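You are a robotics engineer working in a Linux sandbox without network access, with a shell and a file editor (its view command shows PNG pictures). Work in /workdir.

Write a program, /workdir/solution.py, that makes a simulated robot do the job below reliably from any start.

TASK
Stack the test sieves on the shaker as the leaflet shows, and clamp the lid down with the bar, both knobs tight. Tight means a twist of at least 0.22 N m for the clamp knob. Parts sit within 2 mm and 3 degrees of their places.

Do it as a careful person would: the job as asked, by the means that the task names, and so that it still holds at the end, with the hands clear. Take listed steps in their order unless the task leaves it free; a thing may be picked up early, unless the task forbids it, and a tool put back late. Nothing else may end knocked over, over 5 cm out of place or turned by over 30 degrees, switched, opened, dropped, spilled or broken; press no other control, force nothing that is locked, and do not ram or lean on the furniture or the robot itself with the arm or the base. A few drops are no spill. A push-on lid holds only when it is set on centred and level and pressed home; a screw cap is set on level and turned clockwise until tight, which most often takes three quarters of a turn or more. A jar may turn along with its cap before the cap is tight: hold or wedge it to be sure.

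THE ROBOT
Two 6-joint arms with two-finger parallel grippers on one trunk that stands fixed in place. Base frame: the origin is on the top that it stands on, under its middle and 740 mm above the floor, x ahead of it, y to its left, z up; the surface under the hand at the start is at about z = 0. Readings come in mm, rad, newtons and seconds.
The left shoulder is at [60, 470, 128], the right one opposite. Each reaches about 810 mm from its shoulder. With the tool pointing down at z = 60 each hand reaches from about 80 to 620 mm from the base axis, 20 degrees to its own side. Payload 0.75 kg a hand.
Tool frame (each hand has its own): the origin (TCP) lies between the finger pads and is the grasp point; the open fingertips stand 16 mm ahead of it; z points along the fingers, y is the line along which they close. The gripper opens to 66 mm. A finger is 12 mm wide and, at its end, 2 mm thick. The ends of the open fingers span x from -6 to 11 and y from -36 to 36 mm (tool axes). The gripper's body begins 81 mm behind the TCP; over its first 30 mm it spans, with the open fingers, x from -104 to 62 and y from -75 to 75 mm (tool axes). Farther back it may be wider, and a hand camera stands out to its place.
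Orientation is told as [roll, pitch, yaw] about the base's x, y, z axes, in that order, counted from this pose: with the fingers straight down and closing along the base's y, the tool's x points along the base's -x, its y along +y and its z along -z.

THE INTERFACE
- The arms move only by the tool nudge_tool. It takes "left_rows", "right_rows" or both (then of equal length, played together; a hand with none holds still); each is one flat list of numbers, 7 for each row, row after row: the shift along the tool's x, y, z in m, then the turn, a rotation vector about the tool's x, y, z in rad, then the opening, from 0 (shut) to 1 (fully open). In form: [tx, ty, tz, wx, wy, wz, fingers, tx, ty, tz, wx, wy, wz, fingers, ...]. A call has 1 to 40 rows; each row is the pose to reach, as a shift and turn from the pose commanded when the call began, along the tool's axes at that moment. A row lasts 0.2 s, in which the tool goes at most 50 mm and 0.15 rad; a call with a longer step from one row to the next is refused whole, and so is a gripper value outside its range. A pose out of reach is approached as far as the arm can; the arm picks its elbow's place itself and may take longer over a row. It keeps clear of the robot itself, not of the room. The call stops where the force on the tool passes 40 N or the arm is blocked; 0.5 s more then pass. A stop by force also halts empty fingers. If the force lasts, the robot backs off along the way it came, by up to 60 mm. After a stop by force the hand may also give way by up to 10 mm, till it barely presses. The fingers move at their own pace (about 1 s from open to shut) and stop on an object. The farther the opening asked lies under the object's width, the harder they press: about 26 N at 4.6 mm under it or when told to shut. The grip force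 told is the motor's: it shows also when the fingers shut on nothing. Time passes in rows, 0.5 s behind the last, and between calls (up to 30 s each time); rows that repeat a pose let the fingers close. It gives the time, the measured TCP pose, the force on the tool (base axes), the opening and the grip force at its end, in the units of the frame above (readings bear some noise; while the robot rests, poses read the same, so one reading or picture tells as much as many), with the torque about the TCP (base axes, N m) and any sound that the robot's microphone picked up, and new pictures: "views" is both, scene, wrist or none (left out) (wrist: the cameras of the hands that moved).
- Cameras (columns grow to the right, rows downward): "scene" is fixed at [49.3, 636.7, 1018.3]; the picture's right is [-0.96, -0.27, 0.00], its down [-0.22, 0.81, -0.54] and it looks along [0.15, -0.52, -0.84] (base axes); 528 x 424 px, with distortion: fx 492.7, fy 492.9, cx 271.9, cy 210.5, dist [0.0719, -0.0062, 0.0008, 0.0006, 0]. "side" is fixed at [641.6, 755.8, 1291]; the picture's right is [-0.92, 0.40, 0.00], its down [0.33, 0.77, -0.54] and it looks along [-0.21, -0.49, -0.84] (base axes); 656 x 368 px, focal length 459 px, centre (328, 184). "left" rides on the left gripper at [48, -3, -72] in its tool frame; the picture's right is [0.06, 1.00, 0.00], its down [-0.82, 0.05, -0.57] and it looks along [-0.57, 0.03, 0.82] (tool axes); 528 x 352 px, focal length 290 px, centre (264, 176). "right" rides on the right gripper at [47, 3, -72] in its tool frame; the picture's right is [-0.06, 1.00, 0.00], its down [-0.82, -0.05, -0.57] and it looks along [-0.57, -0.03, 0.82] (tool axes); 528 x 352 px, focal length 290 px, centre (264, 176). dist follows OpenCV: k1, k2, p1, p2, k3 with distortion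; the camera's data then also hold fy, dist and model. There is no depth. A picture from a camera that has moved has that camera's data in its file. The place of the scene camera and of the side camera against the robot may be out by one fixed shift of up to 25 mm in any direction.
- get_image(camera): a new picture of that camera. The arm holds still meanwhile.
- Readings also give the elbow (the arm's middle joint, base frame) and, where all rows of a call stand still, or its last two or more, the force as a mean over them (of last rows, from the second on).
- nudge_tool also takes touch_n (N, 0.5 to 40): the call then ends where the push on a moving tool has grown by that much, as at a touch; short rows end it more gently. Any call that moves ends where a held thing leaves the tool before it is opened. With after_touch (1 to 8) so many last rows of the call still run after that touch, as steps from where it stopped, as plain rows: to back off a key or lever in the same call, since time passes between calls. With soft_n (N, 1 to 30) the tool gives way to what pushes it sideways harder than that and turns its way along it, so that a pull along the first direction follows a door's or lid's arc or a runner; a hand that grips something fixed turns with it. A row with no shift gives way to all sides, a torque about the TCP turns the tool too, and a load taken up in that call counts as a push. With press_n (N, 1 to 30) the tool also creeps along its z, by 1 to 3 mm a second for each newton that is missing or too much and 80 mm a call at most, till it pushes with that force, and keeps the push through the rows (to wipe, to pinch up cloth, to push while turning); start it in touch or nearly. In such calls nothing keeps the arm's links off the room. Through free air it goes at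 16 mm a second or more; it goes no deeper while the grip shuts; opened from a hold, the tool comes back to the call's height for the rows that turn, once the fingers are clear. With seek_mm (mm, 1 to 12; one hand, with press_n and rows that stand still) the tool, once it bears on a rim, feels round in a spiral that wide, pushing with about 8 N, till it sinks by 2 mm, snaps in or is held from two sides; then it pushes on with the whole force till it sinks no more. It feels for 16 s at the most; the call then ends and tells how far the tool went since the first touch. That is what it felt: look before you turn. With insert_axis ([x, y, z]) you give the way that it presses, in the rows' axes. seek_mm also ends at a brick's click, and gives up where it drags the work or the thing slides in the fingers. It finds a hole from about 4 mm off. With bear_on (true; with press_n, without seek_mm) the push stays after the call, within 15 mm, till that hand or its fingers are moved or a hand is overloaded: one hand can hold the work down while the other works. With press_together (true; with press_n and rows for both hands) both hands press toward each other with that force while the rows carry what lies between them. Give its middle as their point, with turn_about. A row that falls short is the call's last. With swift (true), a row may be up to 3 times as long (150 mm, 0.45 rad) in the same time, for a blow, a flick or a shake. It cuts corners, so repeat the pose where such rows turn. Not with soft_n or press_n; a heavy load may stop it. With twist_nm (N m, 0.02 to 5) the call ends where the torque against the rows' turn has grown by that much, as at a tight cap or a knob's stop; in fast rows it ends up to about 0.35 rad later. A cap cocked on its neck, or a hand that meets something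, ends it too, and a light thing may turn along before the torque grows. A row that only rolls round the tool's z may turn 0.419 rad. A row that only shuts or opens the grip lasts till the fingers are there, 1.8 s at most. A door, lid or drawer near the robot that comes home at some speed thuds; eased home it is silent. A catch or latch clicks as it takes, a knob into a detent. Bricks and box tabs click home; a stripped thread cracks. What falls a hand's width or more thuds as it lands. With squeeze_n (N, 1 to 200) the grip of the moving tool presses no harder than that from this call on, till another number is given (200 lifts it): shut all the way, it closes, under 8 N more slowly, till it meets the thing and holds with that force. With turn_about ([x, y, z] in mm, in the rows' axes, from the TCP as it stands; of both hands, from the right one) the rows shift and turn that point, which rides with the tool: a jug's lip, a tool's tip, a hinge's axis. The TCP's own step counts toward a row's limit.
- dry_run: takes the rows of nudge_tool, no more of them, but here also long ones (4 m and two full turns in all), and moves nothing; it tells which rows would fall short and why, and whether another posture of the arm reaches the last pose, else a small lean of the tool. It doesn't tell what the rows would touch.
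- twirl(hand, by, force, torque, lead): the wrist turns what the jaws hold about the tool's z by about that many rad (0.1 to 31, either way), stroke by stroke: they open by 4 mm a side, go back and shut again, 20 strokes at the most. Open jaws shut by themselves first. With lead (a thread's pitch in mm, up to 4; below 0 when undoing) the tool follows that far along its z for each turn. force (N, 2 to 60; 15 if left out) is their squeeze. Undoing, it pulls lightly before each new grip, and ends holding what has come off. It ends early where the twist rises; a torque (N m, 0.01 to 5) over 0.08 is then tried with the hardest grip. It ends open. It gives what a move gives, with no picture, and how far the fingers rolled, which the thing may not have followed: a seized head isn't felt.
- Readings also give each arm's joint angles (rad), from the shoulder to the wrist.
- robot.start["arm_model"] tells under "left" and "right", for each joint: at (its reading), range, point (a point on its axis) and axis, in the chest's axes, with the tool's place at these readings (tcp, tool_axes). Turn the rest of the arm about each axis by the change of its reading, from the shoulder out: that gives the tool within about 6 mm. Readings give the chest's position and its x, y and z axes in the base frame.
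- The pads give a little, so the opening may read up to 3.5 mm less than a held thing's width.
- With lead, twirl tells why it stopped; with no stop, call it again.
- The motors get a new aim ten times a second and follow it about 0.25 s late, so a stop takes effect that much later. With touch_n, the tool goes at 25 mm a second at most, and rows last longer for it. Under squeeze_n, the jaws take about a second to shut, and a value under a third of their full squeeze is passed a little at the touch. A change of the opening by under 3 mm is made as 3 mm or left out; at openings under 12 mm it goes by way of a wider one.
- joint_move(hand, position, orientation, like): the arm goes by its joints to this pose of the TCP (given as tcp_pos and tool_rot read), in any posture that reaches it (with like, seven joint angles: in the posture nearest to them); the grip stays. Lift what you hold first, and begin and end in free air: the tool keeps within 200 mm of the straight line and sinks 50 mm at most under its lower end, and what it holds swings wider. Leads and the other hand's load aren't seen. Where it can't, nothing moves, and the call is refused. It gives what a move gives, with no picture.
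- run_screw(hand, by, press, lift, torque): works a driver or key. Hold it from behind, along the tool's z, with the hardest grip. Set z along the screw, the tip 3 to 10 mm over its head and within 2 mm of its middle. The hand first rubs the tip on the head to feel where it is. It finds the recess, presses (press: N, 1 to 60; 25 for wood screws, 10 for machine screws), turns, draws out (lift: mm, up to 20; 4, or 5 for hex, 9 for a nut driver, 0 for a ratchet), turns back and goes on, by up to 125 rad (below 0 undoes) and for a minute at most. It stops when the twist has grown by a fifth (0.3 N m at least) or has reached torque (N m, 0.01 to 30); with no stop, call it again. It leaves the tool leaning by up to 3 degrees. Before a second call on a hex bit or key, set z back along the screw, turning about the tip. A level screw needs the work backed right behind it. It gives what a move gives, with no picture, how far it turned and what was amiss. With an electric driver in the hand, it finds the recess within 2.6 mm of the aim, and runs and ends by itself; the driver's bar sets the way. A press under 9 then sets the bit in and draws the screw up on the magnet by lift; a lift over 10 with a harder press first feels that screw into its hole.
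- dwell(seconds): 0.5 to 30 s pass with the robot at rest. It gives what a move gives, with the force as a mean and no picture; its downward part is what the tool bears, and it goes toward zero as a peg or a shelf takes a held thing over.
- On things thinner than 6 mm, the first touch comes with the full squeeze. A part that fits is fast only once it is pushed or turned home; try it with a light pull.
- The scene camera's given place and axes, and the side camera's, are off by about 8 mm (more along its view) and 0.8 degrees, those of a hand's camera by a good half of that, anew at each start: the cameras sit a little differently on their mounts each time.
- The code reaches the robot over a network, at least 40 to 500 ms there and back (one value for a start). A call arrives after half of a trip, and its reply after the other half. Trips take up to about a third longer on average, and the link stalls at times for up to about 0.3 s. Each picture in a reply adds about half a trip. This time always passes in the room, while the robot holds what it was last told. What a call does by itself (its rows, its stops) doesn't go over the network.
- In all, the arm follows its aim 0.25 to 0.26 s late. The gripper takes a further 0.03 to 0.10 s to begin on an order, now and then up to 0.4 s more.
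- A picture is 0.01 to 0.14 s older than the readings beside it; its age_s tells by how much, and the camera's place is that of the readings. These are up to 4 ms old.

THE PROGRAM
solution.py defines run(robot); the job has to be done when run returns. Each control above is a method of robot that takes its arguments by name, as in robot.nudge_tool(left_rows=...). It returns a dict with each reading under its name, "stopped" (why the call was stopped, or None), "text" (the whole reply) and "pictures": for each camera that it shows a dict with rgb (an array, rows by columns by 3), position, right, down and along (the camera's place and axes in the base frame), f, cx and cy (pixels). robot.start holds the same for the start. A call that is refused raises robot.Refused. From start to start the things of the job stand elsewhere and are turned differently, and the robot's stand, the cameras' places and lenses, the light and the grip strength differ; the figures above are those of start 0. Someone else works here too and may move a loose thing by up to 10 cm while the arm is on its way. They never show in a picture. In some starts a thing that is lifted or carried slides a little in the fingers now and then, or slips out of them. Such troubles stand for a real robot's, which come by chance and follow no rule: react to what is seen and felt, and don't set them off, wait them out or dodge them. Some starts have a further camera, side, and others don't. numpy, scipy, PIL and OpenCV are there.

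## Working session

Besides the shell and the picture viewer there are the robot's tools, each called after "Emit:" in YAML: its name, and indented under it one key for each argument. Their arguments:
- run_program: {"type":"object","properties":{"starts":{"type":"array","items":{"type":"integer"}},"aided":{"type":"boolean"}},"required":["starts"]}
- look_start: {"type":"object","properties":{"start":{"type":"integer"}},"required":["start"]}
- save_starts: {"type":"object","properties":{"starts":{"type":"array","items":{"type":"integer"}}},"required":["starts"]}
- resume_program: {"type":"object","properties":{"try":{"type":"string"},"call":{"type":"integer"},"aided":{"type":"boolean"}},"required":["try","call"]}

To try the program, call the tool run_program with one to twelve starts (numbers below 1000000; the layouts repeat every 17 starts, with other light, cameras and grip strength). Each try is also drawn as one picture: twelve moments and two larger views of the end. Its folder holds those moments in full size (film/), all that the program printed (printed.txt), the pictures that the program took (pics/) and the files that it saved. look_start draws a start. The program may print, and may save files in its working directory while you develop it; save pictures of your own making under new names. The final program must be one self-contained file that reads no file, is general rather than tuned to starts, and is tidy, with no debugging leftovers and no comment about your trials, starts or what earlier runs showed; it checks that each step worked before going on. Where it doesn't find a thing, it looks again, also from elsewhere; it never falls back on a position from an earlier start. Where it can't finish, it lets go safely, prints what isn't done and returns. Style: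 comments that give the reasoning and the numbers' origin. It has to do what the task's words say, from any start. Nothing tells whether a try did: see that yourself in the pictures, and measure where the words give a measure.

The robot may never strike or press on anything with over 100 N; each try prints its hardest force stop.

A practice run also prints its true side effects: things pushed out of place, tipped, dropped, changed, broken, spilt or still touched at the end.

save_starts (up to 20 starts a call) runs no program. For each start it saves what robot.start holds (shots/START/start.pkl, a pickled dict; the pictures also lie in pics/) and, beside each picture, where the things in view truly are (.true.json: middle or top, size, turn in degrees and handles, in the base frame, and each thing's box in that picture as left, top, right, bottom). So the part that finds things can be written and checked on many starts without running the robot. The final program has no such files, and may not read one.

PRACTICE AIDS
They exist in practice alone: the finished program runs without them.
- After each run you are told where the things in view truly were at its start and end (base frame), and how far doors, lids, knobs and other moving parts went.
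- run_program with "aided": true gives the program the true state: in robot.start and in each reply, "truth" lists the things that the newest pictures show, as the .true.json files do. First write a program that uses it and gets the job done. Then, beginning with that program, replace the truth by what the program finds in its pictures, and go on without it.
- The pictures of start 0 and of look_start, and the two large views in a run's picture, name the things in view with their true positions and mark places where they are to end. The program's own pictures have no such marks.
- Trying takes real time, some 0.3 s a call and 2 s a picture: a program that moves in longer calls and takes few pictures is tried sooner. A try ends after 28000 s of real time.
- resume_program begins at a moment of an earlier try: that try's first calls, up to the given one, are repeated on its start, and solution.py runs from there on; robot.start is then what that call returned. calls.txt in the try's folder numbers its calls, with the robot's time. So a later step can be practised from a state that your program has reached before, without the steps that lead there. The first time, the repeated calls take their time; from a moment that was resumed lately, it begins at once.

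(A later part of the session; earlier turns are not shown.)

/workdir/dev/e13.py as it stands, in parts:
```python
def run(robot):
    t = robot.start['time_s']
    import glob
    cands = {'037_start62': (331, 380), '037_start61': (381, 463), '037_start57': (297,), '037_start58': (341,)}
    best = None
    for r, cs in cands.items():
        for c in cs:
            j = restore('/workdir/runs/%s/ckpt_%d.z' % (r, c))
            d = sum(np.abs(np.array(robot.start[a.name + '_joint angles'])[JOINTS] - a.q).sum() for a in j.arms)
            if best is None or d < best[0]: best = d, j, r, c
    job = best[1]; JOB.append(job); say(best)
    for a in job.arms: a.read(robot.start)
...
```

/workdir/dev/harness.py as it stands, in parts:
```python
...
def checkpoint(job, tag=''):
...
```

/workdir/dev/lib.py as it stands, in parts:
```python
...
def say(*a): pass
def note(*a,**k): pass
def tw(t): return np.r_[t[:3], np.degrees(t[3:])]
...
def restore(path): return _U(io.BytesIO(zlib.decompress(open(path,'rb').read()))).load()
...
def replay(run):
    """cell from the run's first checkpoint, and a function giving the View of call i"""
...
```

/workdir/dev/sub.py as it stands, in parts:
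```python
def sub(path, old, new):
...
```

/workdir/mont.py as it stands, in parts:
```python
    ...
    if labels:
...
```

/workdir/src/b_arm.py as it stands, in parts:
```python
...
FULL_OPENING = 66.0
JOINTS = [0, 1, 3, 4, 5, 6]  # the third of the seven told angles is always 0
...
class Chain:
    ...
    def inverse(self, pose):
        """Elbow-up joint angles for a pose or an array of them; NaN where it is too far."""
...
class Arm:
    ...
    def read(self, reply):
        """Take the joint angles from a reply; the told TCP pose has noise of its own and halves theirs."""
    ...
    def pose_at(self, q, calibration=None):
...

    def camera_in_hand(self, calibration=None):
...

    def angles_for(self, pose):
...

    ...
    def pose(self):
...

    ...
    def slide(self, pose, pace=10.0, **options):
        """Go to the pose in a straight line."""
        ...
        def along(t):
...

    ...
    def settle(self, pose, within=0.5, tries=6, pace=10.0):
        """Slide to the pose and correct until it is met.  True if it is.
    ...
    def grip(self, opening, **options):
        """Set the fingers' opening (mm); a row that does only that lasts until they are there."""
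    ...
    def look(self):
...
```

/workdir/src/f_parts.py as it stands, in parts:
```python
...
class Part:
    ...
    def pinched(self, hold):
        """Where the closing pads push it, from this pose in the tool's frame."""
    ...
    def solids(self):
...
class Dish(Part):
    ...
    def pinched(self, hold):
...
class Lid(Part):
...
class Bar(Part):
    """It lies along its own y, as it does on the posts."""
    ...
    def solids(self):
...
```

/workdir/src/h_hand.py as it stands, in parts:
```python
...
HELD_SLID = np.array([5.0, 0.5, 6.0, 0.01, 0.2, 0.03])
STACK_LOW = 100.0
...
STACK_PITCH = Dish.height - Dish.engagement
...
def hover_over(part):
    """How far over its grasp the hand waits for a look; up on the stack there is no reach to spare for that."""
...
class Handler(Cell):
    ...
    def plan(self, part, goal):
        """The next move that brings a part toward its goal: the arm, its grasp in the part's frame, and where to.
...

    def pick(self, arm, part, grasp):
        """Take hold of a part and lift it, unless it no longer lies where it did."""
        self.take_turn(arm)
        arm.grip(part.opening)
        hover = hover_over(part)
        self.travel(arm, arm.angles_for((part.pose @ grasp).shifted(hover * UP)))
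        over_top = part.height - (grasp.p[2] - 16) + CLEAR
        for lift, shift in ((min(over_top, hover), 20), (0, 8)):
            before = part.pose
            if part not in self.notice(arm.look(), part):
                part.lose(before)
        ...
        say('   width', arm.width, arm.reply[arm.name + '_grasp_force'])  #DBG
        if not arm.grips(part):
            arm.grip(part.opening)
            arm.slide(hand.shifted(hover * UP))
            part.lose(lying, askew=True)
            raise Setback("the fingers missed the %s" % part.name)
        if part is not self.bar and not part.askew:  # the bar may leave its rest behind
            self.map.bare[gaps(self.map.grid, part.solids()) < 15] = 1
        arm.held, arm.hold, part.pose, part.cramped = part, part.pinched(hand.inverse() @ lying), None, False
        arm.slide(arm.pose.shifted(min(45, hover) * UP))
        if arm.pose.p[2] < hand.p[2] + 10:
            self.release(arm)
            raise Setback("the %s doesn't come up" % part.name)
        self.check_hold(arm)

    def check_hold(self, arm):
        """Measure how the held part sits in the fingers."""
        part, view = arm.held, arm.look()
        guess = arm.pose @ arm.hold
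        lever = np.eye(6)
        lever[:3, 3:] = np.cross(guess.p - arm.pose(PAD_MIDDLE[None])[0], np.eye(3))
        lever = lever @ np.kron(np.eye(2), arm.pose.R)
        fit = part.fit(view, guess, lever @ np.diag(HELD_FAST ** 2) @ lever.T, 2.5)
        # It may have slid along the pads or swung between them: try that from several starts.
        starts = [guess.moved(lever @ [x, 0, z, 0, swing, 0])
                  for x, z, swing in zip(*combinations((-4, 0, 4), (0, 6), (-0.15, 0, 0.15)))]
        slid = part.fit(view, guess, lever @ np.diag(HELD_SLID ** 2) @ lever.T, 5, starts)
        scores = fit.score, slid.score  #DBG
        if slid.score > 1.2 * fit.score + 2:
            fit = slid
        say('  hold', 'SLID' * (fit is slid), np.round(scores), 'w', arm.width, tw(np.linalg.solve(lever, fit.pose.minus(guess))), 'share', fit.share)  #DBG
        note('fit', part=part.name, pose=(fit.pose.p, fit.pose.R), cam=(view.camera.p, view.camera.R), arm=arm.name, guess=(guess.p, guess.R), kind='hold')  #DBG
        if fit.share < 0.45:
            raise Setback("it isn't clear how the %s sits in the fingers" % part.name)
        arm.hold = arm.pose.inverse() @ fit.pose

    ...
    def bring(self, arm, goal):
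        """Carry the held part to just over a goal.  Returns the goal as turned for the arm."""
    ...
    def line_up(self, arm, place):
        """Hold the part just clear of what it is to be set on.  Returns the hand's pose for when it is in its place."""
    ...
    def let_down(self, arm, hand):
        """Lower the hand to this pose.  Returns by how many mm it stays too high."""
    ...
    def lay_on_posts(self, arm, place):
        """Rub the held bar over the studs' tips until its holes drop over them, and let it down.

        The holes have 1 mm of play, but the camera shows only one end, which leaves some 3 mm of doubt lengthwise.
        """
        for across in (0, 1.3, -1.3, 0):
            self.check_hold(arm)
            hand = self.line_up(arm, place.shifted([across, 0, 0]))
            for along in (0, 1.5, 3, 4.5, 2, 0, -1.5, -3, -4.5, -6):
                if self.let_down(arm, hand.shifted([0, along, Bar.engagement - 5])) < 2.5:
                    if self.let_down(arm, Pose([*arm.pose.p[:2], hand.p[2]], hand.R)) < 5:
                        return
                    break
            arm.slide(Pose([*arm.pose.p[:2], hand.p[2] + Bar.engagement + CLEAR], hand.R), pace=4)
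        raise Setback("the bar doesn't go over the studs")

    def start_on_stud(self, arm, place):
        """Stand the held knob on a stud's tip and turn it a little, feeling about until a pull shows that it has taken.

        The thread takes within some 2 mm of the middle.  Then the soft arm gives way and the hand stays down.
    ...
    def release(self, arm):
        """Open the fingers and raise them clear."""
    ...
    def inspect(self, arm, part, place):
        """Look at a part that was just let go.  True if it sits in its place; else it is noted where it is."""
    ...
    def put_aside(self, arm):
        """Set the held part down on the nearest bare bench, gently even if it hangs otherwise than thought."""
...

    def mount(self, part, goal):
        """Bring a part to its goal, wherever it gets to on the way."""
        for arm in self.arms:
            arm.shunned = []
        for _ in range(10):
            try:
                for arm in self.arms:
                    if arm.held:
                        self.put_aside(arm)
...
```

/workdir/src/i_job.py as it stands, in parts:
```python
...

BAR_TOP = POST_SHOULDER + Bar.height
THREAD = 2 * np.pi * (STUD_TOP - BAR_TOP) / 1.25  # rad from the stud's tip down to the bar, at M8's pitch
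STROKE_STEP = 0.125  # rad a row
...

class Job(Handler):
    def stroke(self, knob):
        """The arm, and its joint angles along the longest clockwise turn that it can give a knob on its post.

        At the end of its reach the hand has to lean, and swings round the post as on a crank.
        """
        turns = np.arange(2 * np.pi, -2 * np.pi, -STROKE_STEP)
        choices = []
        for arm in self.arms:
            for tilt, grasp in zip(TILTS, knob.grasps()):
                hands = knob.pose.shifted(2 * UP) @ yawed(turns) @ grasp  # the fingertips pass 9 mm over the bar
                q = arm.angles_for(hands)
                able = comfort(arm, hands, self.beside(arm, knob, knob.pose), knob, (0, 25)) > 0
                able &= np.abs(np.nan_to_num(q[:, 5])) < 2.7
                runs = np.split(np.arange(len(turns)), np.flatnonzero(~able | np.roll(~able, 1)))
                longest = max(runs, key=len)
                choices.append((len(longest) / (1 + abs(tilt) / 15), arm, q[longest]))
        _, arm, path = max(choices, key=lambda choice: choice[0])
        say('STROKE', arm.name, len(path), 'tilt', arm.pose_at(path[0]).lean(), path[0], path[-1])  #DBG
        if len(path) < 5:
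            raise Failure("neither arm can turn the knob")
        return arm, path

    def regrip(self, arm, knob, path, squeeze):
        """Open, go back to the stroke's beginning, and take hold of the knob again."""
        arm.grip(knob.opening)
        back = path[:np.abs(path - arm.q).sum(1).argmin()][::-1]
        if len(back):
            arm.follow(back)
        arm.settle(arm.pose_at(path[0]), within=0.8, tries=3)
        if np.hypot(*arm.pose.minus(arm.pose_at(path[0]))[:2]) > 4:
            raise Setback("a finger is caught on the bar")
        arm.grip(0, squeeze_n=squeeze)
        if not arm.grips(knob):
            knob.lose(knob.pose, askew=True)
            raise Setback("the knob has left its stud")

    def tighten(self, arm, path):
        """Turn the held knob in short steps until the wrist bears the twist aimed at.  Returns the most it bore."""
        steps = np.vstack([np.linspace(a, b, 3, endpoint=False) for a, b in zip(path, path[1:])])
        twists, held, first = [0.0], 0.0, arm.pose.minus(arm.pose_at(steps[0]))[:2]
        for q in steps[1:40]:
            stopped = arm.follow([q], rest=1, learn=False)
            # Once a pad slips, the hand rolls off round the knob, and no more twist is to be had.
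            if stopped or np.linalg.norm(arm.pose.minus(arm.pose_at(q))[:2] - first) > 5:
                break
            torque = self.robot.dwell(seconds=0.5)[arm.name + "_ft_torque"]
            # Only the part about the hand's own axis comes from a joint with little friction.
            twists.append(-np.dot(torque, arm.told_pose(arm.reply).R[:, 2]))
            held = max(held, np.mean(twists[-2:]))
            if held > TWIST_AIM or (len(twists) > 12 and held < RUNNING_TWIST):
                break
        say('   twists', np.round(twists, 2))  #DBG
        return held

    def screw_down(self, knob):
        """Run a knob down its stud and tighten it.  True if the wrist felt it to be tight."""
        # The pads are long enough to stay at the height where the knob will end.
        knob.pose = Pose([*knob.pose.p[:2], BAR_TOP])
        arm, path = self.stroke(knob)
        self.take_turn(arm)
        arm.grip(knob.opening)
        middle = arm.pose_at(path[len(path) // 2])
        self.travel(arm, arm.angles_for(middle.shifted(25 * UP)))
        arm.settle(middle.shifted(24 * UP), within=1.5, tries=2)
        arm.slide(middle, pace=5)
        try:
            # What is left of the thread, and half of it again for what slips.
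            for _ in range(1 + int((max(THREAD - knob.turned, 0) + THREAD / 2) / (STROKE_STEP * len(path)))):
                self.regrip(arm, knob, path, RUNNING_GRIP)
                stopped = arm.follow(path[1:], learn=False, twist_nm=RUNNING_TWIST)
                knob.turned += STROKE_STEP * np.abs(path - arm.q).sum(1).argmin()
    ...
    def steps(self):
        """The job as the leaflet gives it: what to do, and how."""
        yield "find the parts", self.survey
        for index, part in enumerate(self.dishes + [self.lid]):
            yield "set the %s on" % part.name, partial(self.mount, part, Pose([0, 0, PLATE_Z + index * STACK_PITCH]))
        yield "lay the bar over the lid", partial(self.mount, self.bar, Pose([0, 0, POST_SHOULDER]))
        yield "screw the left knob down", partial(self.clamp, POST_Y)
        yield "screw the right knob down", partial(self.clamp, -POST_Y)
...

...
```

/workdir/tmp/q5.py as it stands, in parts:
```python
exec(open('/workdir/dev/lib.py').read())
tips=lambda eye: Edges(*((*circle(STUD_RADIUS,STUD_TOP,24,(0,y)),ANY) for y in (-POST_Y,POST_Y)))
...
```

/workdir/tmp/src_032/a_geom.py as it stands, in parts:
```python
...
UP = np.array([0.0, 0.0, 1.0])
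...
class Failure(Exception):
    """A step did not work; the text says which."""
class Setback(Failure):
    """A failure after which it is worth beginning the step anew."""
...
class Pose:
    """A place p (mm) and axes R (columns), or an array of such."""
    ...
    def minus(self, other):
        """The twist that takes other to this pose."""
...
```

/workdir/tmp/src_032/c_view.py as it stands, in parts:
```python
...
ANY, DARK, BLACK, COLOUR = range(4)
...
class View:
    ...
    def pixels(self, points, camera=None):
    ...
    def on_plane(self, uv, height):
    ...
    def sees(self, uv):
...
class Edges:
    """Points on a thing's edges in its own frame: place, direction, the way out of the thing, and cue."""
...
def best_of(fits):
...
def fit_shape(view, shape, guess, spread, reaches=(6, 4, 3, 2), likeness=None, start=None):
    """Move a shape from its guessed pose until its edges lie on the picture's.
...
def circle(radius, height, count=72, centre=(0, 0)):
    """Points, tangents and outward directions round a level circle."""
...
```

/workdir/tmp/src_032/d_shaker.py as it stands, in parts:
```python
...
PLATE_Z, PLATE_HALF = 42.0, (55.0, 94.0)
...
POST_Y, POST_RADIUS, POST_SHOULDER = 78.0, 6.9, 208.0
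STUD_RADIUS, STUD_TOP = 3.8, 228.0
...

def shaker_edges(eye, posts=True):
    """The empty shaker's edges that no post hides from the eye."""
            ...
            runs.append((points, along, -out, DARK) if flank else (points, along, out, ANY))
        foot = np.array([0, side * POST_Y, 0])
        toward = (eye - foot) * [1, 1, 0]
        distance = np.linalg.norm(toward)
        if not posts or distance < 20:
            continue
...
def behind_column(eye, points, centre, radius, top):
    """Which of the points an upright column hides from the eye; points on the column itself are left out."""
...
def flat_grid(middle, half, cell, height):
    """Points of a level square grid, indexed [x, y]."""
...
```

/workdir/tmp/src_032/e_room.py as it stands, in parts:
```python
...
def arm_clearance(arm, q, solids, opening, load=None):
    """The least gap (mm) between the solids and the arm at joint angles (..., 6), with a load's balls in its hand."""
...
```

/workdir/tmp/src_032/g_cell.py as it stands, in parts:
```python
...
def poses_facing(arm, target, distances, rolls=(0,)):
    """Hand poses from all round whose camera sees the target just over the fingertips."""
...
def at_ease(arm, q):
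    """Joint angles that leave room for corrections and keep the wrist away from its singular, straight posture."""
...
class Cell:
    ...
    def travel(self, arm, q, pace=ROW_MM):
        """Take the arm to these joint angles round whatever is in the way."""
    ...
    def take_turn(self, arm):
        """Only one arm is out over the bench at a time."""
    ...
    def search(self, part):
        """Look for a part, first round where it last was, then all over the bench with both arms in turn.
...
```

```bash
cd /workdir && rm -rf tmp/src_037 && cp -r src tmp/src_037 && cat > tmp/ed.py <<'EOF'
exec(open('/workdir/dev/sub.py').read())
sub('h_hand.py','''    def pick(self, arm, part, grasp):
        """Take hold of a part and lift it, unless it no longer lies where it did."""
''','''    def take_hold(self, arm, part, grasp):
        """Close the fingers on a part, unless it no longer lies where it did.  Returns where it lay just before."""
''')
sub('h_hand.py','''        arm.held, arm.hold, part.pose, part.cramped = part, part.pinched(hand.inverse() @ lying), None, False
        arm.slide(arm.pose.shifted(min(45, hover) * UP))
        if arm.pose.p[2] < hand.p[2] + 10:
''','''        arm.held, arm.hold, part.pose, part.cramped = part, part.pinched(hand.inverse() @ lying), None, False
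        return lying

    def pick(self, arm, part, grasp):
        """Take hold of a part and lift it."""
        lift = min(45, hover_over(part))
        self.take_hold(arm, part, grasp)
        down = arm.pose
        arm.slide(down.shifted(lift * UP))
        if arm.pose.p[2] < down.p[2] + 10:
''')
sub('h_hand.py','''        slid = part.fit(view, guess, lever @ np.diag(HELD_SLID ** 2) @ lever.T, 5, starts)
''','''        loose = lever @ np.diag(HELD_SLID ** 2) @ lever.T
        slid = part.fit(view, guess, loose, 5, starts)
''')
sub('h_hand.py','''        if fit.share < 0.45:
            raise Setback("it isn't clear how''','''        if part is self.bar and fit.share < 0.85:  # shifted lengthwise, it still shows its sides, but not its end
            shifted = best_of(part.fit(view, guess.shifted(y * guess.R[:, 1]), loose, 5) for y in range(-90, 91, 5))
            say('  shifted', tw(shifted.pose.minus(guess)), shifted.share, shifted.score)  #DBG
            if shifted.share > fit.share + 0.15:
                arm.hold = arm.pose.inverse() @ shifted.pose
                raise Setback("the bar has shifted in the fingers")
        if fit.share < 0.45:
            raise Setback("it isn't clear how''')
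sub('h_hand.py','''                    if self.let_down(arm, Pose([*arm.pose.p[:2], hand.p[2]], hand.R)) < 5:
                        return
                    break
''','''                    self.let_down(arm, Pose([*arm.pose.p[:2], hand.p[2]], hand.R))
                    # With one end on a stud, it swings in the fingers and lets the hand come down all the same.
                    self.check_hold(arm)
                    ends = (arm.pose @ arm.hold)(np.array([[0, y, 0] for y in (-POST_Y, POST_Y)]))
                    say('    ends', ends[:, 2] - place.p[2])  #DBG
                    if ends[:, 2].max() < place.p[2] + 7:
                        return
                    break
''')
s=open('/workdir/src/h_hand.py').read()
i=s.index('    def mount(self, part, goal):')
s=s[:i]+'''    def persist(self, attempt, failure):
        """Repeat an attempt, begun with empty hands each time, until it tells that it is done."""
        for arm in self.arms:
            arm.shunned = []
        for _ in range(10):
            try:
                for arm in self.arms:
                    if arm.held:
                        self.put_aside(arm)
                if attempt():
                    return
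            except Setback as setback:
                print("%s; trying again" % setback)
                say('SETBACK', setback)  #DBG
        raise Failure(failure)

    def advance(self, part, goal):
        """Bring a part to its goal, or to a stop on the way there.  True if it then sits in its place."""
        if not part.pose:
            self.search(part)
        arm, grasp, target = self.plan(part, goal)
        self.pick(arm, part, grasp)
        place = self.bring(arm, target)
        if target is not goal:
            self.check_hold(arm)
            self.let_down(arm, self.line_up(arm, place))
            self.release(arm)
            self.inspect(arm, part, place)
        elif part in self.knobs:
            self.start_on_stud(arm, place)
            self.release(arm)
            part.pose, part.placed, part.askew = place, True, False
        else:
            (self.lay_on_posts if part is self.bar else self.nest)(arm, place)
            self.release(arm)
            part.placed = self.inspect(arm, part, place)
        return part.placed

    def mount(self, part, goal):
        """Bring a part to its goal, wherever it gets to on the way."""
        self.persist(partial(self.advance, part, goal), "the %s could not be put in its place" % part.name)
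'''
open('/workdir/src/h_hand.py','w').write(s)

sub('i_job.py','''BAR_TOP = POST_SHOULDER + Bar.height
''','''LID_PLACE, BAR_PLACE = Pose((PLATE_Z + 7 * STACK_PITCH) * UP), Pose(POST_SHOULDER * UP)
BAR_TOP = POST_SHOULDER + Bar.height
''')
sub('i_job.py','''class Job(Handler):
''','''class Job(Handler):
    draws = 0  # how often the stack has been drawn upright

    def lid_offset(self):
        """How far the lid lies off the axis.  Held against the shaker in one picture from above, that is good to 0.3 mm."""
        arm = min(self.arms, key=lambda arm: np.linalg.norm(arm.shoulder))
        self.take_turn(arm)
        top = LID_PLACE.p + Lid.disc_top * UP
        q = arm.angles_for(poses_facing(arm, top, (180, 210, 240), (-20, 0, 20)))
        q = q[at_ease(arm, q)]
        q = q[arm_clearance(arm, q, self.solids(arm), FULL_OPENING) > 25]
        # The steepest view that shows both posts.
        view, tips = arm.sightings[0].view, np.array([[0, side * (POST_Y + 10), STUD_TOP] for side in (-1, 1)])
        worth = [view.sees(view.pixels(tips, camera)).all() - np.hypot(*camera.p[:2]) / 60
                 for camera in arm.pose_at(q) @ arm.camera_in_hand()]
        arm.grip(FULL_OPENING)
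        self.travel(arm, q[np.argmax(worth)])
        view = arm.look()
        shaker = fit_shape(view, shaker_edges, Pose(), [2, 2, 2, 0.005, 0.005, 0.005], (4, 3, 2, 1.5)).pose
        starts = [LID_PLACE.shifted(by) for by in flat_grid((0, 0), 4, 4, 0).reshape(-1, 3)]
        fit = self.lid.fit(view, LID_PLACE, [5, 5, 1, 0.005, 0.005, 1e-4], 3, starts)
        note('fit', part='lid', pose=(fit.pose.p, fit.pose.R), cam=(view.camera.p, view.camera.R), arm=arm.name, guess=(LID_PLACE.p, LID_PLACE.R), kind='offset')  #DBG
        if fit.share < 0.35:  # the bar hides half of its edges
            raise Setback("the lid can't be made out from above")
        top = shaker(top[None])[0]
        off = view.on_plane(view.pixels(fit.pose.p + Lid.disc_top * UP), top[2]) - top
        say('OFFSET', off, 'abs', fit.pose.p - LID_PLACE.p, 'share', fit.share, 'eye', view.camera.p)  #DBG
        return off

    def draw_upright(self, off):
        """Take the seated lid by its knob and draw it, with the stack under it, back by this offset."""
        lid = self.lid
        lid.pose, lid.placed, lid.askew = LID_PLACE.shifted(off), False, True
        arm, grasp, _ = self.plan(lid, lid.pose)
        hand = self.take_hold(arm, lid, grasp).shifted(-off) @ arm.hold.inverse()
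        if np.linalg.norm(off) > 2.5:  # the upper joints give first, so only going past the middle leaves no bow
            arm.slide(hand.shifted(-off / 2), pace=3)
        arm.settle(hand, within=0.3, pace=3)
        say('  drawn', tw(arm.pose.minus(hand)))  #DBG
        self.release(arm)
        lid.pose, lid.placed, lid.askew = LID_PLACE, True, False

    def cover(self):
        """Take the next step toward a bar that lies on an upright stack.  True if it does."""
        if not self.lid.placed:
            self.mount(self.lid, LID_PLACE)
        off = self.lid_offset()
        covered = self.bar.pose and self.bar.pose.p[2] > STACK_LOW
        # The task allows 2 mm.  Less is asked while the lid is easy to get at, and until that proves to be too much.
        if np.linalg.norm(off) < (2 if covered else min(1.1 + 0.15 * self.draws, 1.7)):
            if self.bar.placed:
                return True
            self.mount(self.bar, BAR_PLACE)
        elif covered:
            self.bar.placed, self.bar.askew = False, True
            arm, grasp, _ = self.plan(self.bar, self.bar.pose)
            self.pick(arm, self.bar, grasp)
            self.put_aside(arm)
        else:
            self.draws += 1
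            self.draw_upright(off)
        return False

''')
sub('i_job.py','''partial(self.mount, self.bar, Pose([0, 0, POST_SHOULDER]))''','''partial(self.persist, self.cover, "the stack does not stay upright under the bar")''')
EOF
python tmp/ed.py && cat > tmp/q6.py <<'EOF'
exec(open('/workdir/dev/lib.py').read())
c,L,N,view=replay('037_start61')
globals()['say']=print
for t,i,k in N:
    if t=='fit' and i in (418,423,452):
        v=view(i); a=v.arm; a.held=c.bar; a.hold=a.pose.inverse()@Pose(*k['guess']); a.look=lambda: v
        t0=time.time()
        try: c.check_hold(a)
        except Setback as e: print(e)
        print(time.time()-t0)
EOF
python tmp/q6.py
cat > dev/e14.py <<'EOF'

def resumed(robot):
    import glob
    best = None
    for f in CANDS:
        j = restore('/workdir/runs/%s/ckpt_%d.z' % f)
        d = sum(np.abs(np.array(robot.start[a.name + '_joint angles'])[JOINTS] - a.q).sum() for a in j.arms)
        if best is None or d < best[0]: best = d, j, f
    job = best[1]; JOB.append(job); say(best[0], best[2])
    for a in job.arms: a.read(robot.start)
    checkpoint(job, 'begin')
    return job
CANDS = [('037_start62', 331), ('037_start61', 381), ('037_start61', 463), ('037_start57', 297), ('035_start51', 287), ('035_start52', 276)]
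def run(robot):
    job = resumed(robot)
    job.persist(job.cover, 'cover')
EOF
./build.py dev/e14.py
```

```text
  hold  [54. 56.] w 29.4 [ 0.02  0.11  0.34 -0.   -0.14 -0.45] share 0.6511627906976745
  shifted [ 33.44 -19.06  -0.71  -0.1   -0.16   0.44] 0.972972972972973 68.98221338146958
the bar has shifted in the fingers
0.5052289962768555
  hold  [55. 59.] w 29.4 [-0.01  0.04 -0.05 -0.01  0.06  0.29] share 0.6511627906976745
  shifted [ 0.25 37.89  0.02 -0.1  -0.02 -0.3 ] 0.9863013698630136 68.93721327836563
the bar has shifted in the fingers
0.509685754776001
  hold  [74. 74.] w 29.4 [-0.07  0.2  -0.02  0.01 -0.13 -0.02] share 0.9411764705882353
0.17589807510375977
dev/e14.py 2219 lines
```

Emit:
resume_program:
  try: "037_start61"
  call: 463

```text
start 61: the program ran to its end; ended at 1169 s after 77 calls; force stops 0; side effects: none; picture: runs/041_start61/film.png
truly, at the start (base frame, mm): sieve pan middle [308.0, -83.0, 14.0], turned 84.0 degrees; test sieve middle [164.0, 41.0, 14.0], turned 145.0 degrees; test sieve middle [89.0, -103.0, 14.0], turned 103.0 degrees; test sieve middle [346.0, 356.0, 14.0], turned -179.0 degrees; test sieve middle [228.0, -219.0, 14.0], turned -83.0 degrees; test sieve middle [331.0, 494.0, 14.0], turned 118.0 degrees; test sieve middle [129.0, 304.0, 14.0], turned 11.0 degrees; sieve lid middle [421.0, -308.0, 13.0], turned 157.0 degrees; clamp bar middle [392.0, -167.0, 15.0], turned -4.0 degrees; clamp knob middle [424.0, 273.0, 10.0], turned 135.0 degrees; clamp knob middle [46.0, 293.0, 10.0], turned 91.0 degrees; bar rest middle [465.0, -117.0, 7.0], turned -92.0 degrees; leaflet middle [608.0, 65.0, 133.0], turned -91.0 degrees
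truly, at the end (base frame, mm): sieve pan middle [327.0, 120.0, 56.0], turned -37.0 degrees; test sieve middle [327.0, 121.0, 76.0], turned -66.0 degrees; test sieve middle [327.0, 121.0, 96.0], turned 171.0 degrees; test sieve middle [327.0, 120.0, 116.0], turned -163.0 degrees; test sieve middle [327.0, 119.0, 136.0], turned 167.0 degrees; test sieve middle [328.0, 119.0, 156.0], turned 136.0 degrees; test sieve middle [328.0, 119.0, 176.0], turned 109.0 degrees; sieve lid middle [328.0, 120.0, 195.0], turned 174.0 degrees; clamp bar middle [329.0, 119.0, 214.0], turned 90.0 degrees; clamp knob middle [424.0, 273.0, 10.0], turned 135.0 degrees; clamp knob middle [46.0, 293.0, 10.0], turned 91.0 degrees; leaflet middle [608.0, 65.0, 133.0], turned -91.0 degrees; sealed pellet jar middle [638.0, -540.0, 63.0], turned -84.0 degrees; bar rest middle [465.0, -117.0, 7.0], turned -92.0 degrees; sealed pellet jar middle [658.0, -440.0, 63.0], turned -85.0 degrees
```

Emit:
resume_program:
  try: "037_start62"
  call: 331

```text
start 62: the program ran to its end; ended at 1002 s after 78 calls; force stops 0; side effects: none; picture: runs/042_start62/film.png
truly, at the start (base frame, mm): sieve pan middle [87.0, 139.0, 14.0], turned -158.0 degrees; test sieve middle [160.0, 295.0, 14.0], turned -93.0 degrees; test sieve middle [208.0, -214.0, 14.0], turned -110.0 degrees; test sieve middle [457.0, 518.0, 14.0], turned 122.0 degrees; test sieve middle [222.0, -80.0, 14.0], turned 150.0 degrees; test sieve middle [305.0, 574.0, 14.0], turned -146.0 degrees; test sieve middle [316.0, 319.0, 14.0], turned -80.0 degrees; sieve lid middle [321.0, -214.0, 13.0], turned -85.0 degrees; clamp bar middle [320.0, -337.0, 6.0], turned -24.0 degrees; clamp knob middle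 [413.0, -4.0, 10.0], turned -143.0 degrees; clamp knob middle [201.0, 409.0, 10.0], turned -128.0 degrees; sealed pellet jar middle [588.0, -540.0, 63.0], turned -84.0 degrees; sealed pellet jar middle [608.0, -440.0, 63.0], turned -85.0 degrees; leaflet middle [611.0, 102.0, 133.0], turned -88.0 degrees
truly, at the end (base frame, mm): sieve pan middle [277.0, 120.0, 56.0], turned -168.0 degrees; test sieve middle [277.0, 120.0, 76.0], turned -11.0 degrees; test sieve middle [278.0, 120.0, 96.0], turned 172.0 degrees; test sieve middle [277.0, 120.0, 116.0], turned -148.0 degrees; test sieve middle [278.0, 120.0, 136.0], turned 52.0 degrees; test sieve middle [278.0, 120.0, 156.0], turned 174.0 degrees; test sieve middle [279.0, 119.0, 176.0], turned -59.0 degrees; sieve lid middle [278.0, 119.0, 195.0], turned 75.0 degrees; clamp bar middle [278.0, 119.0, 214.0], turned -90.0 degrees; clamp knob middle [413.0, -4.0, 10.0], turned -143.0 degrees; clamp knob middle [201.0, 409.0, 10.0], turned -128.0 degrees; sealed pellet jar middle [588.0, -540.0, 63.0], turned -84.0 degrees; sealed pellet jar middle [608.0, -440.0, 63.0], turned -85.0 degrees; leaflet middle [611.0, 102.0, 133.0], turned -88.0 degrees; bar rest middle [413.0, -130.0, 7.0], turned -90.0 degrees
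```

```bash
cd /workdir && for r in 041 042; do grep -v "share.*iv" runs/$r*/say.txt | grep -v route | cut -c1-170; done
```

```text
[0] 0.02 ('037_start61', 463)
[0] checkpoint begin 0
[3] OFFSET [-5.41  1.1   0.  ] abs [-5.29  0.43 -1.26] share 0.58 eye [ -5.61 -17.52 428.76]
[3] PLAN bar 24.26 24.26 left tilt 0 to [  0.   0. 208.]
[6]   pick bar [-1.17 -0.12 -0.61 -0.14  0.09 -0.01] [ -1.17  -0.12 207.39]
[8]    at [-0.25  0.14  1.37 -0.24 -0.06 -0.14]
[9]   pick bar [ 0.08 -0.07  0.14 -0.   -0.06  0.05] [ -1.1   -0.2  207.53]
[10]    at [ 0.45 -0.29  1.16 -0.06  0.01 -0.06]
[11]    width 29.4 27.4
[13]   hold  [81. 81.] w 29.4 [-0.13  0.16 -0.01 -0.02 -0.07  0.07] share 1.0
[13]   bring 6.46 [1.16 0.19 2.07 0.07 0.82 2.73]
[21]     over [ 0.    0.32 25.39  0.02  0.13 -0.12]
[22]     down [-0.16  1.6  -1.26  0.13  0.04 -0.12]
[25]   inspect bar [-0.3   0.84 -0.83 -0.15  0.09 -0.12] share 1.0 scores 91.62 90.76
[29] OFFSET [-5.5   1.17  0.  ] abs [-4.92 -0.97 -2.29] share 1.0 eye [ -3.92 -19.92 427.85]
[29] PLAN lid 24.31 24.31 left tilt 0 to [ -5.5    1.17 182.  ]
[32]   pick lid [-0.21 -0.48 -1.27  1.07 -0.06  0.  ] [ -5.7    0.69 180.73]
[33]    at [ 0.19 -0.27  2.22 -0.21 -0.31 -0.18]
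[34]   pick lid [-0.15 -0.1   0.13  0.17  0.16  0.  ] [ -5.85   0.59 180.86]
[36]    at [-0.38 -0.19  0.84 -0.04  0.01 -0.28]
[37]    width 22.8 27.2
[42]   drawn [ 0.14  0.02  0.37 -0.07 -0.1   0.23]
[47] OFFSET [ 0.28 -0.25  0.  ] abs [ 0.07 -1.01 -2.64] share 1.0 eye [ -6.89 -14.89 431.11]
[47] PLAN bar 20.65 20.65 left tilt 0 to [  0.   0. 208.]
[51]   pick bar [-0.33  0.49 -0.28 -0.28 -0.3  -0.13] [-125.33   25.49   -0.28]
[53]    at [ 0.08 -0.81 -0.13 -0.24  0.08  0.12]
[54]   pick bar [ 0.    0.76 -0.52  0.08  0.31  0.04] [-125.33   26.24   -0.8 ]
[57]    at [-0.17  0.07  0.21  0.13  0.07  0.25]
[58]    width 29.4 27.1
[60]   hold  [82. 82.] w 29.4 [-0.2   0.16  0.05  0.01 -0.14 -0.06] share 1.0
[60]   bring 10.26 [0.91 0.24 1.24 0.07 1.6  2.48]
[65]   hold  [81. 82.] w 29.4 [-0.15 -0.    0.05  0.02  0.03 -0.02] share 1.0
[68]     over [-0.18 -0.1  24.66  0.12  0.06 -0.06]
[69]     down [ 0.23 -0.27 -1.   -0.   -0.22 -0.02]
[70]     down [-0.17  0.12 -0.27 -0.06 -0.24 -0.06]
[71]   hold  [77. 77.] w 29.4 [-0.    0.   -0.01  0.    0.02  0.02] share 0.93
[71]     ends [-0.36 -0.16]
[74]   inspect bar [ 0.07 -0.54 -0.41 -0.2   0.29 -0.08] share 0.97 scores 90.0 89.9
[77] OFFSET [ 0.13 -0.27  0.  ] abs [-0.05 -0.77 -1.44] share 0.48 eye [ -8.36 -16.36 431.38]
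[77] cpu 4.64 time None
[0] 0.01 ('037_start62', 331)
[0] checkpoint begin 0
[5] OFFSET [-0.24  2.34  0.  ] abs [-0.26  2.18 -1.15] share 0.96 eye [ 14.31  -9.02 431.48]
[5] PLAN lid 24.28 24.28 left tilt 0 to [ -0.24   2.34 182.  ]
[9]   pick lid [ 1.49 -0.26 -0.66  0.37 -1.13  0.  ] [  1.24   2.07 181.34]
[11]    at [ 0.19  0.37  0.46  0.16 -0.04 -0.12]
[12]   pick lid [-0.55 -0.59  0.22 -0.17  0.16  0.  ] [  0.69   1.49 181.56]
[14]    at [ 0.59 -0.41 -0.03 -0.07 -0.17  0.23]
[15]    width 22.8 23.2
[21]   drawn [-0.29 -0.06  0.07 -0.07  0.03  0.23]
[27] OFFSET [ 0.14 -0.38  0.  ] abs [ 0.2  -0.63 -1.18] share 0.95 eye [ 13.52  -7.18 435.2 ]
[27] PLAN bar 0.0 24.19 right tilt 0 to [ -25. -200.    0.]
[31]   pick bar [ 2.79 -1.06 -1.57 -0.28 -0.42 -0.13] [  44.47 -458.02    0.91]
[32]    at [-0.12  0.11  0.12  0.17  0.09  0.14]
[33]   pick bar [ 0.46 -0.05  0.07 -0.26 -0.81  0.  ] [  44.93 -458.07    0.98]
[34]    at [ 0.58  0.17 -0.43  0.    0.26  0.16]
[35]    width 29.7 23.0
[37]   hold  [76. 76.] w 29.7 [ 0.03  0.19  0.04  0.01 -0.22 -0.12] share 1.0
[37]   bring 10.2 [1.1  0.41 1.72 0.04 0.98 1.69]
[40]   hold  [74. 74.] w 29.7 [-0.01  0.   -0.01  0.03  0.05  0.01] share 0.99
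[42]     over [ 0.13  0.14 25.83  0.04 -0.06 -0.05]
[43]     down [-0.32  0.2   0.61  0.17 -0.09 -0.04]
[46]   inspect bar [-0.9   0.54  0.08  0.18  1.24  0.11] share 1.0 scores 88.11 86.81
[46] PLAN bar 18.42 18.42 left tilt 0 to [  0.   0. 208.]
[51]   pick bar [-2.38  1.14  3.77 -0.46 -0.27  0.13] [ -27.38 -198.86    3.77]
[52]    at [ 0.59 -0.25 -2.37  0.    0.2   0.01]
[53]   pick bar [-0.16  0.23 -1.49  0.5   0.19  0.02] [ -27.55 -198.63    2.28]
[54]    at [ 0.48 -0.16  0.59 -0.02  0.05 -0.07]
[55]    width 29.7 22.9
[57]   hold  [81. 81.] w 29.7 [ 0.08 -0.21  0.27 -0.06  0.19  0.3 ] share 1.0
[57]   bring 10.27 [ 1.02  0.18  1.34 -0.02  1.62  2.57]
[62]   hold  [81. 81.] w 29.7 [-0.12  0.02  0.09 -0.08  0.06 -0.03] share 1.0
[67]     over [-0.15  0.18 25.13 -0.04  0.09 -0.06]
[68]     down [ 0.29 -0.37 -2.04  0.07 -0.03 -0.13]
[69]     down [-0.04  0.29  0.96 -0.35 -0.42 -0.18]
[70]   hold  [77. 76.] w 29.7 [-0.11 -0.   -0.08 -0.07 -0.18  0.03] share 0.94
[70]     ends [1.28 0.83]
[73]   inspect bar [ 0.37  0.27  0.55 -0.31  0.22 -0.17] share 0.99 scores 89.27 88.92
[78] OFFSET [ 0.38 -0.8   0.  ] abs [ 0.3  -0.58 -0.9 ] share 0.52 eye [ 12.89  -6.89 434.27]
[78] cpu 5.39 time None
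```

```bash
cd /workdir && cat > tmp/q7.py <<'EOF'
exec(open('/workdir/dev/lib.py').read())
def masked(eye,bar=False,tips=False):
    e=shaker_edges(eye)
    hid=behind_column(eye,e.points,(0,0),42,193)|(np.hypot(*e.points[:,:2].T)<42)
    if bar:
        t=(214-e.points[:,2])/(eye[2]-e.points[:,2]); x=e.points+t[:,None]*(eye-e.points)
        hid|=(abs(x[:,0])<17)&(abs(x[:,1])<97)&(e.points[:,2]<221)
    runs=[(e.points[k],e.along[k],e.out[k],cue) for cue in (ANY,DARK) for k in [~hid&(e.cues==cue)]]
    if tips: runs+=[(*circle(STUD_RADIUS,STUD_TOP+1,24,(0,y)),ANY) for y in (-POST_Y,POST_Y)]
    return Edges(*runs)
tips=lambda eye: Edges(*((*circle(STUD_RADIUS,STUD_TOP,24,(0,y)),ANY) for y in (-POST_Y,POST_Y)))
def plus(eye):
    e=shaker_edges(eye); t=tips(eye)
    return Edges(*[(e.points[k],e.along[k],e.out[k],cue) for cue in (ANY,DARK) for k in [(e.cues==cue)]],(t.points,t.along,t.out,ANY))
for run,idx,bar in (('038',(19,22,25,28),()),('042',(5,),()),('042',(27,78),(78,)),('040',(4,7,10,12),()),('039',(5,8,10,13),(5,8,10,13)),('041',(3,29),(3,)),('041',(47,77),(77,))):
    c,L,N,view=replay(run)
    for i in idx:
        v=view(i); b=i in bar
        starts = [LID_PLACE.shifted(by) for by in flat_grid((0, 0), 4, 4, 0).reshape(-1, 3)]
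        fit = c.lid.fit(v, LID_PLACE, [5, 5, 1, 0.005, 0.005, 1e-4], 3, starts)
        out=[]
        for shape,rot in ((shaker_edges,.005),(partial(masked,bar=b),.005),(partial(masked,bar=b,tips=True),.005),(plus,.005),(tips,.001)):
            fs=fit_shape(v,shape,Pose(),[2,2,2,rot,rot,.005],(4,3,2,1.5))
            top=fs.pose(np.array([[0,0,192.]]))[0]
            out.append((v.on_plane(v.pixels(fit.pose.p+10*UP),top[2])-top)[:2])
        print(run,i,'bar' if b else '   ',*out)
    print()
EOF
python tmp/q7.py
```

```text
038 19     [-0.23  1.76] [-0.23  1.76] [-0.33  2.03] [-0.27  1.94] [-0.48  2.03]
038 22     [0.42 1.31] [0.39 1.29] [0.46 1.51] [0.2  1.67] [0.22 1.84]
038 25     [-0.74  2.15] [-0.75  2.15] [-0.73  2.  ] [-0.53  1.85] [0.18 1.41]
038 28     [0.79 1.44] [0.83 1.42] [0.66 1.44] [0.38 1.58] [0.48 1.44]

042 5     [-0.24  2.34] [-0.23  2.33] [-0.22  2.03] [-0.18  2.03] [0.04 1.93]

042 27     [ 0.14 -0.38] [ 0.13 -0.34] [ 0.07 -0.44] [ 0.16 -0.44] [ 0.52 -0.56]
042 78 bar [ 0.38 -0.8 ] [ 0.51 -0.65] [ 0.44 -0.88] [ 0.46 -0.89] [ 0.41 -0.93]

040 4     [0.55 0.6 ] [0.55 0.6 ] [0.6  0.45] [0.55 0.43] [0.06 0.52]
040 7     [0.03 0.57] [0.04 0.56] [-0.04  0.31] [-0.05  0.55] [-0.46  0.51]
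040 10     [ 0.81 -0.2 ] [ 0.82 -0.23] [ 0.73 -0.09] [0.59 0.17] [0.63 0.2 ]
040 12     [1.03 0.26] [1.04 0.25] [0.97 0.5 ] [0.73 0.64] [0.36 1.06]

039 5 bar [-5.16  0.69] [-5.17  0.74] [-5.06  0.92] [-5.01  0.94] [-4.86  0.96]
039 8 bar [-5.4   1.15] [-5.52  1.15] [-5.52  0.86] [-5.45  0.87] [-5.36  0.76]
039 10 bar [-5.37  1.12] [-5.42  1.09] [-5.37  0.89] [-5.52  0.91] [-5.37  0.85]
039 13 bar [-5.36  0.13] [-5.66  0.08] [-5.66  0.54] [-5.75  0.7 ] [-5.85  0.8 ]

041 3 bar [-5.41  1.1 ] [-5.42  0.99] [-5.49  0.92] [-5.49  0.86] [-5.44  0.82]
041 29     [-5.5   1.17] [-5.5   1.19] [-5.53  0.9 ] [-5.53  0.94] [-5.55  0.25]

041 47     [ 0.28 -0.25] [ 0.28 -0.24] [ 0.31 -0.25] [ 0.29 -0.28] [ 0.02 -0.4 ]
041 77 bar [ 0.13 -0.27] [ 0.27 -0.25] [ 0.16 -0.24] [ 0.07 -0.38] [-0.11 -0.59]
```

```bash
cd /workdir && cat > tmp/ed.py <<'EOF'
exec(open('/workdir/dev/sub.py').read())
sub('d_shaker.py','def shaker_edges(eye, posts=True):','def shaker_edges(eye, posts=True, tips=False):')
sub('d_shaker.py','''        foot = np.array([0, side * POST_Y, 0])
''','''        foot = np.array([0, side * POST_Y, 0])
        if tips:
            runs.append((*circle(STUD_RADIUS, STUD_TOP, 24, foot[:2]), ANY))
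''')
sub('i_job.py','''        shaker = fit_shape(view, shaker_edges, Pose(), [2, 2, 2, 0.005, 0.005, 0.005], (4, 3, 2, 1.5)).pose
''','''        shaker = fit_shape(view, partial(shaker_edges, tips=True), Pose(), [2] * 3 + [0.005] * 3, (4, 3, 2, 1.5)).pose
''')
EOF
python tmp/ed.py && ./build.py dev
```

```text
dev 2203 lines
```

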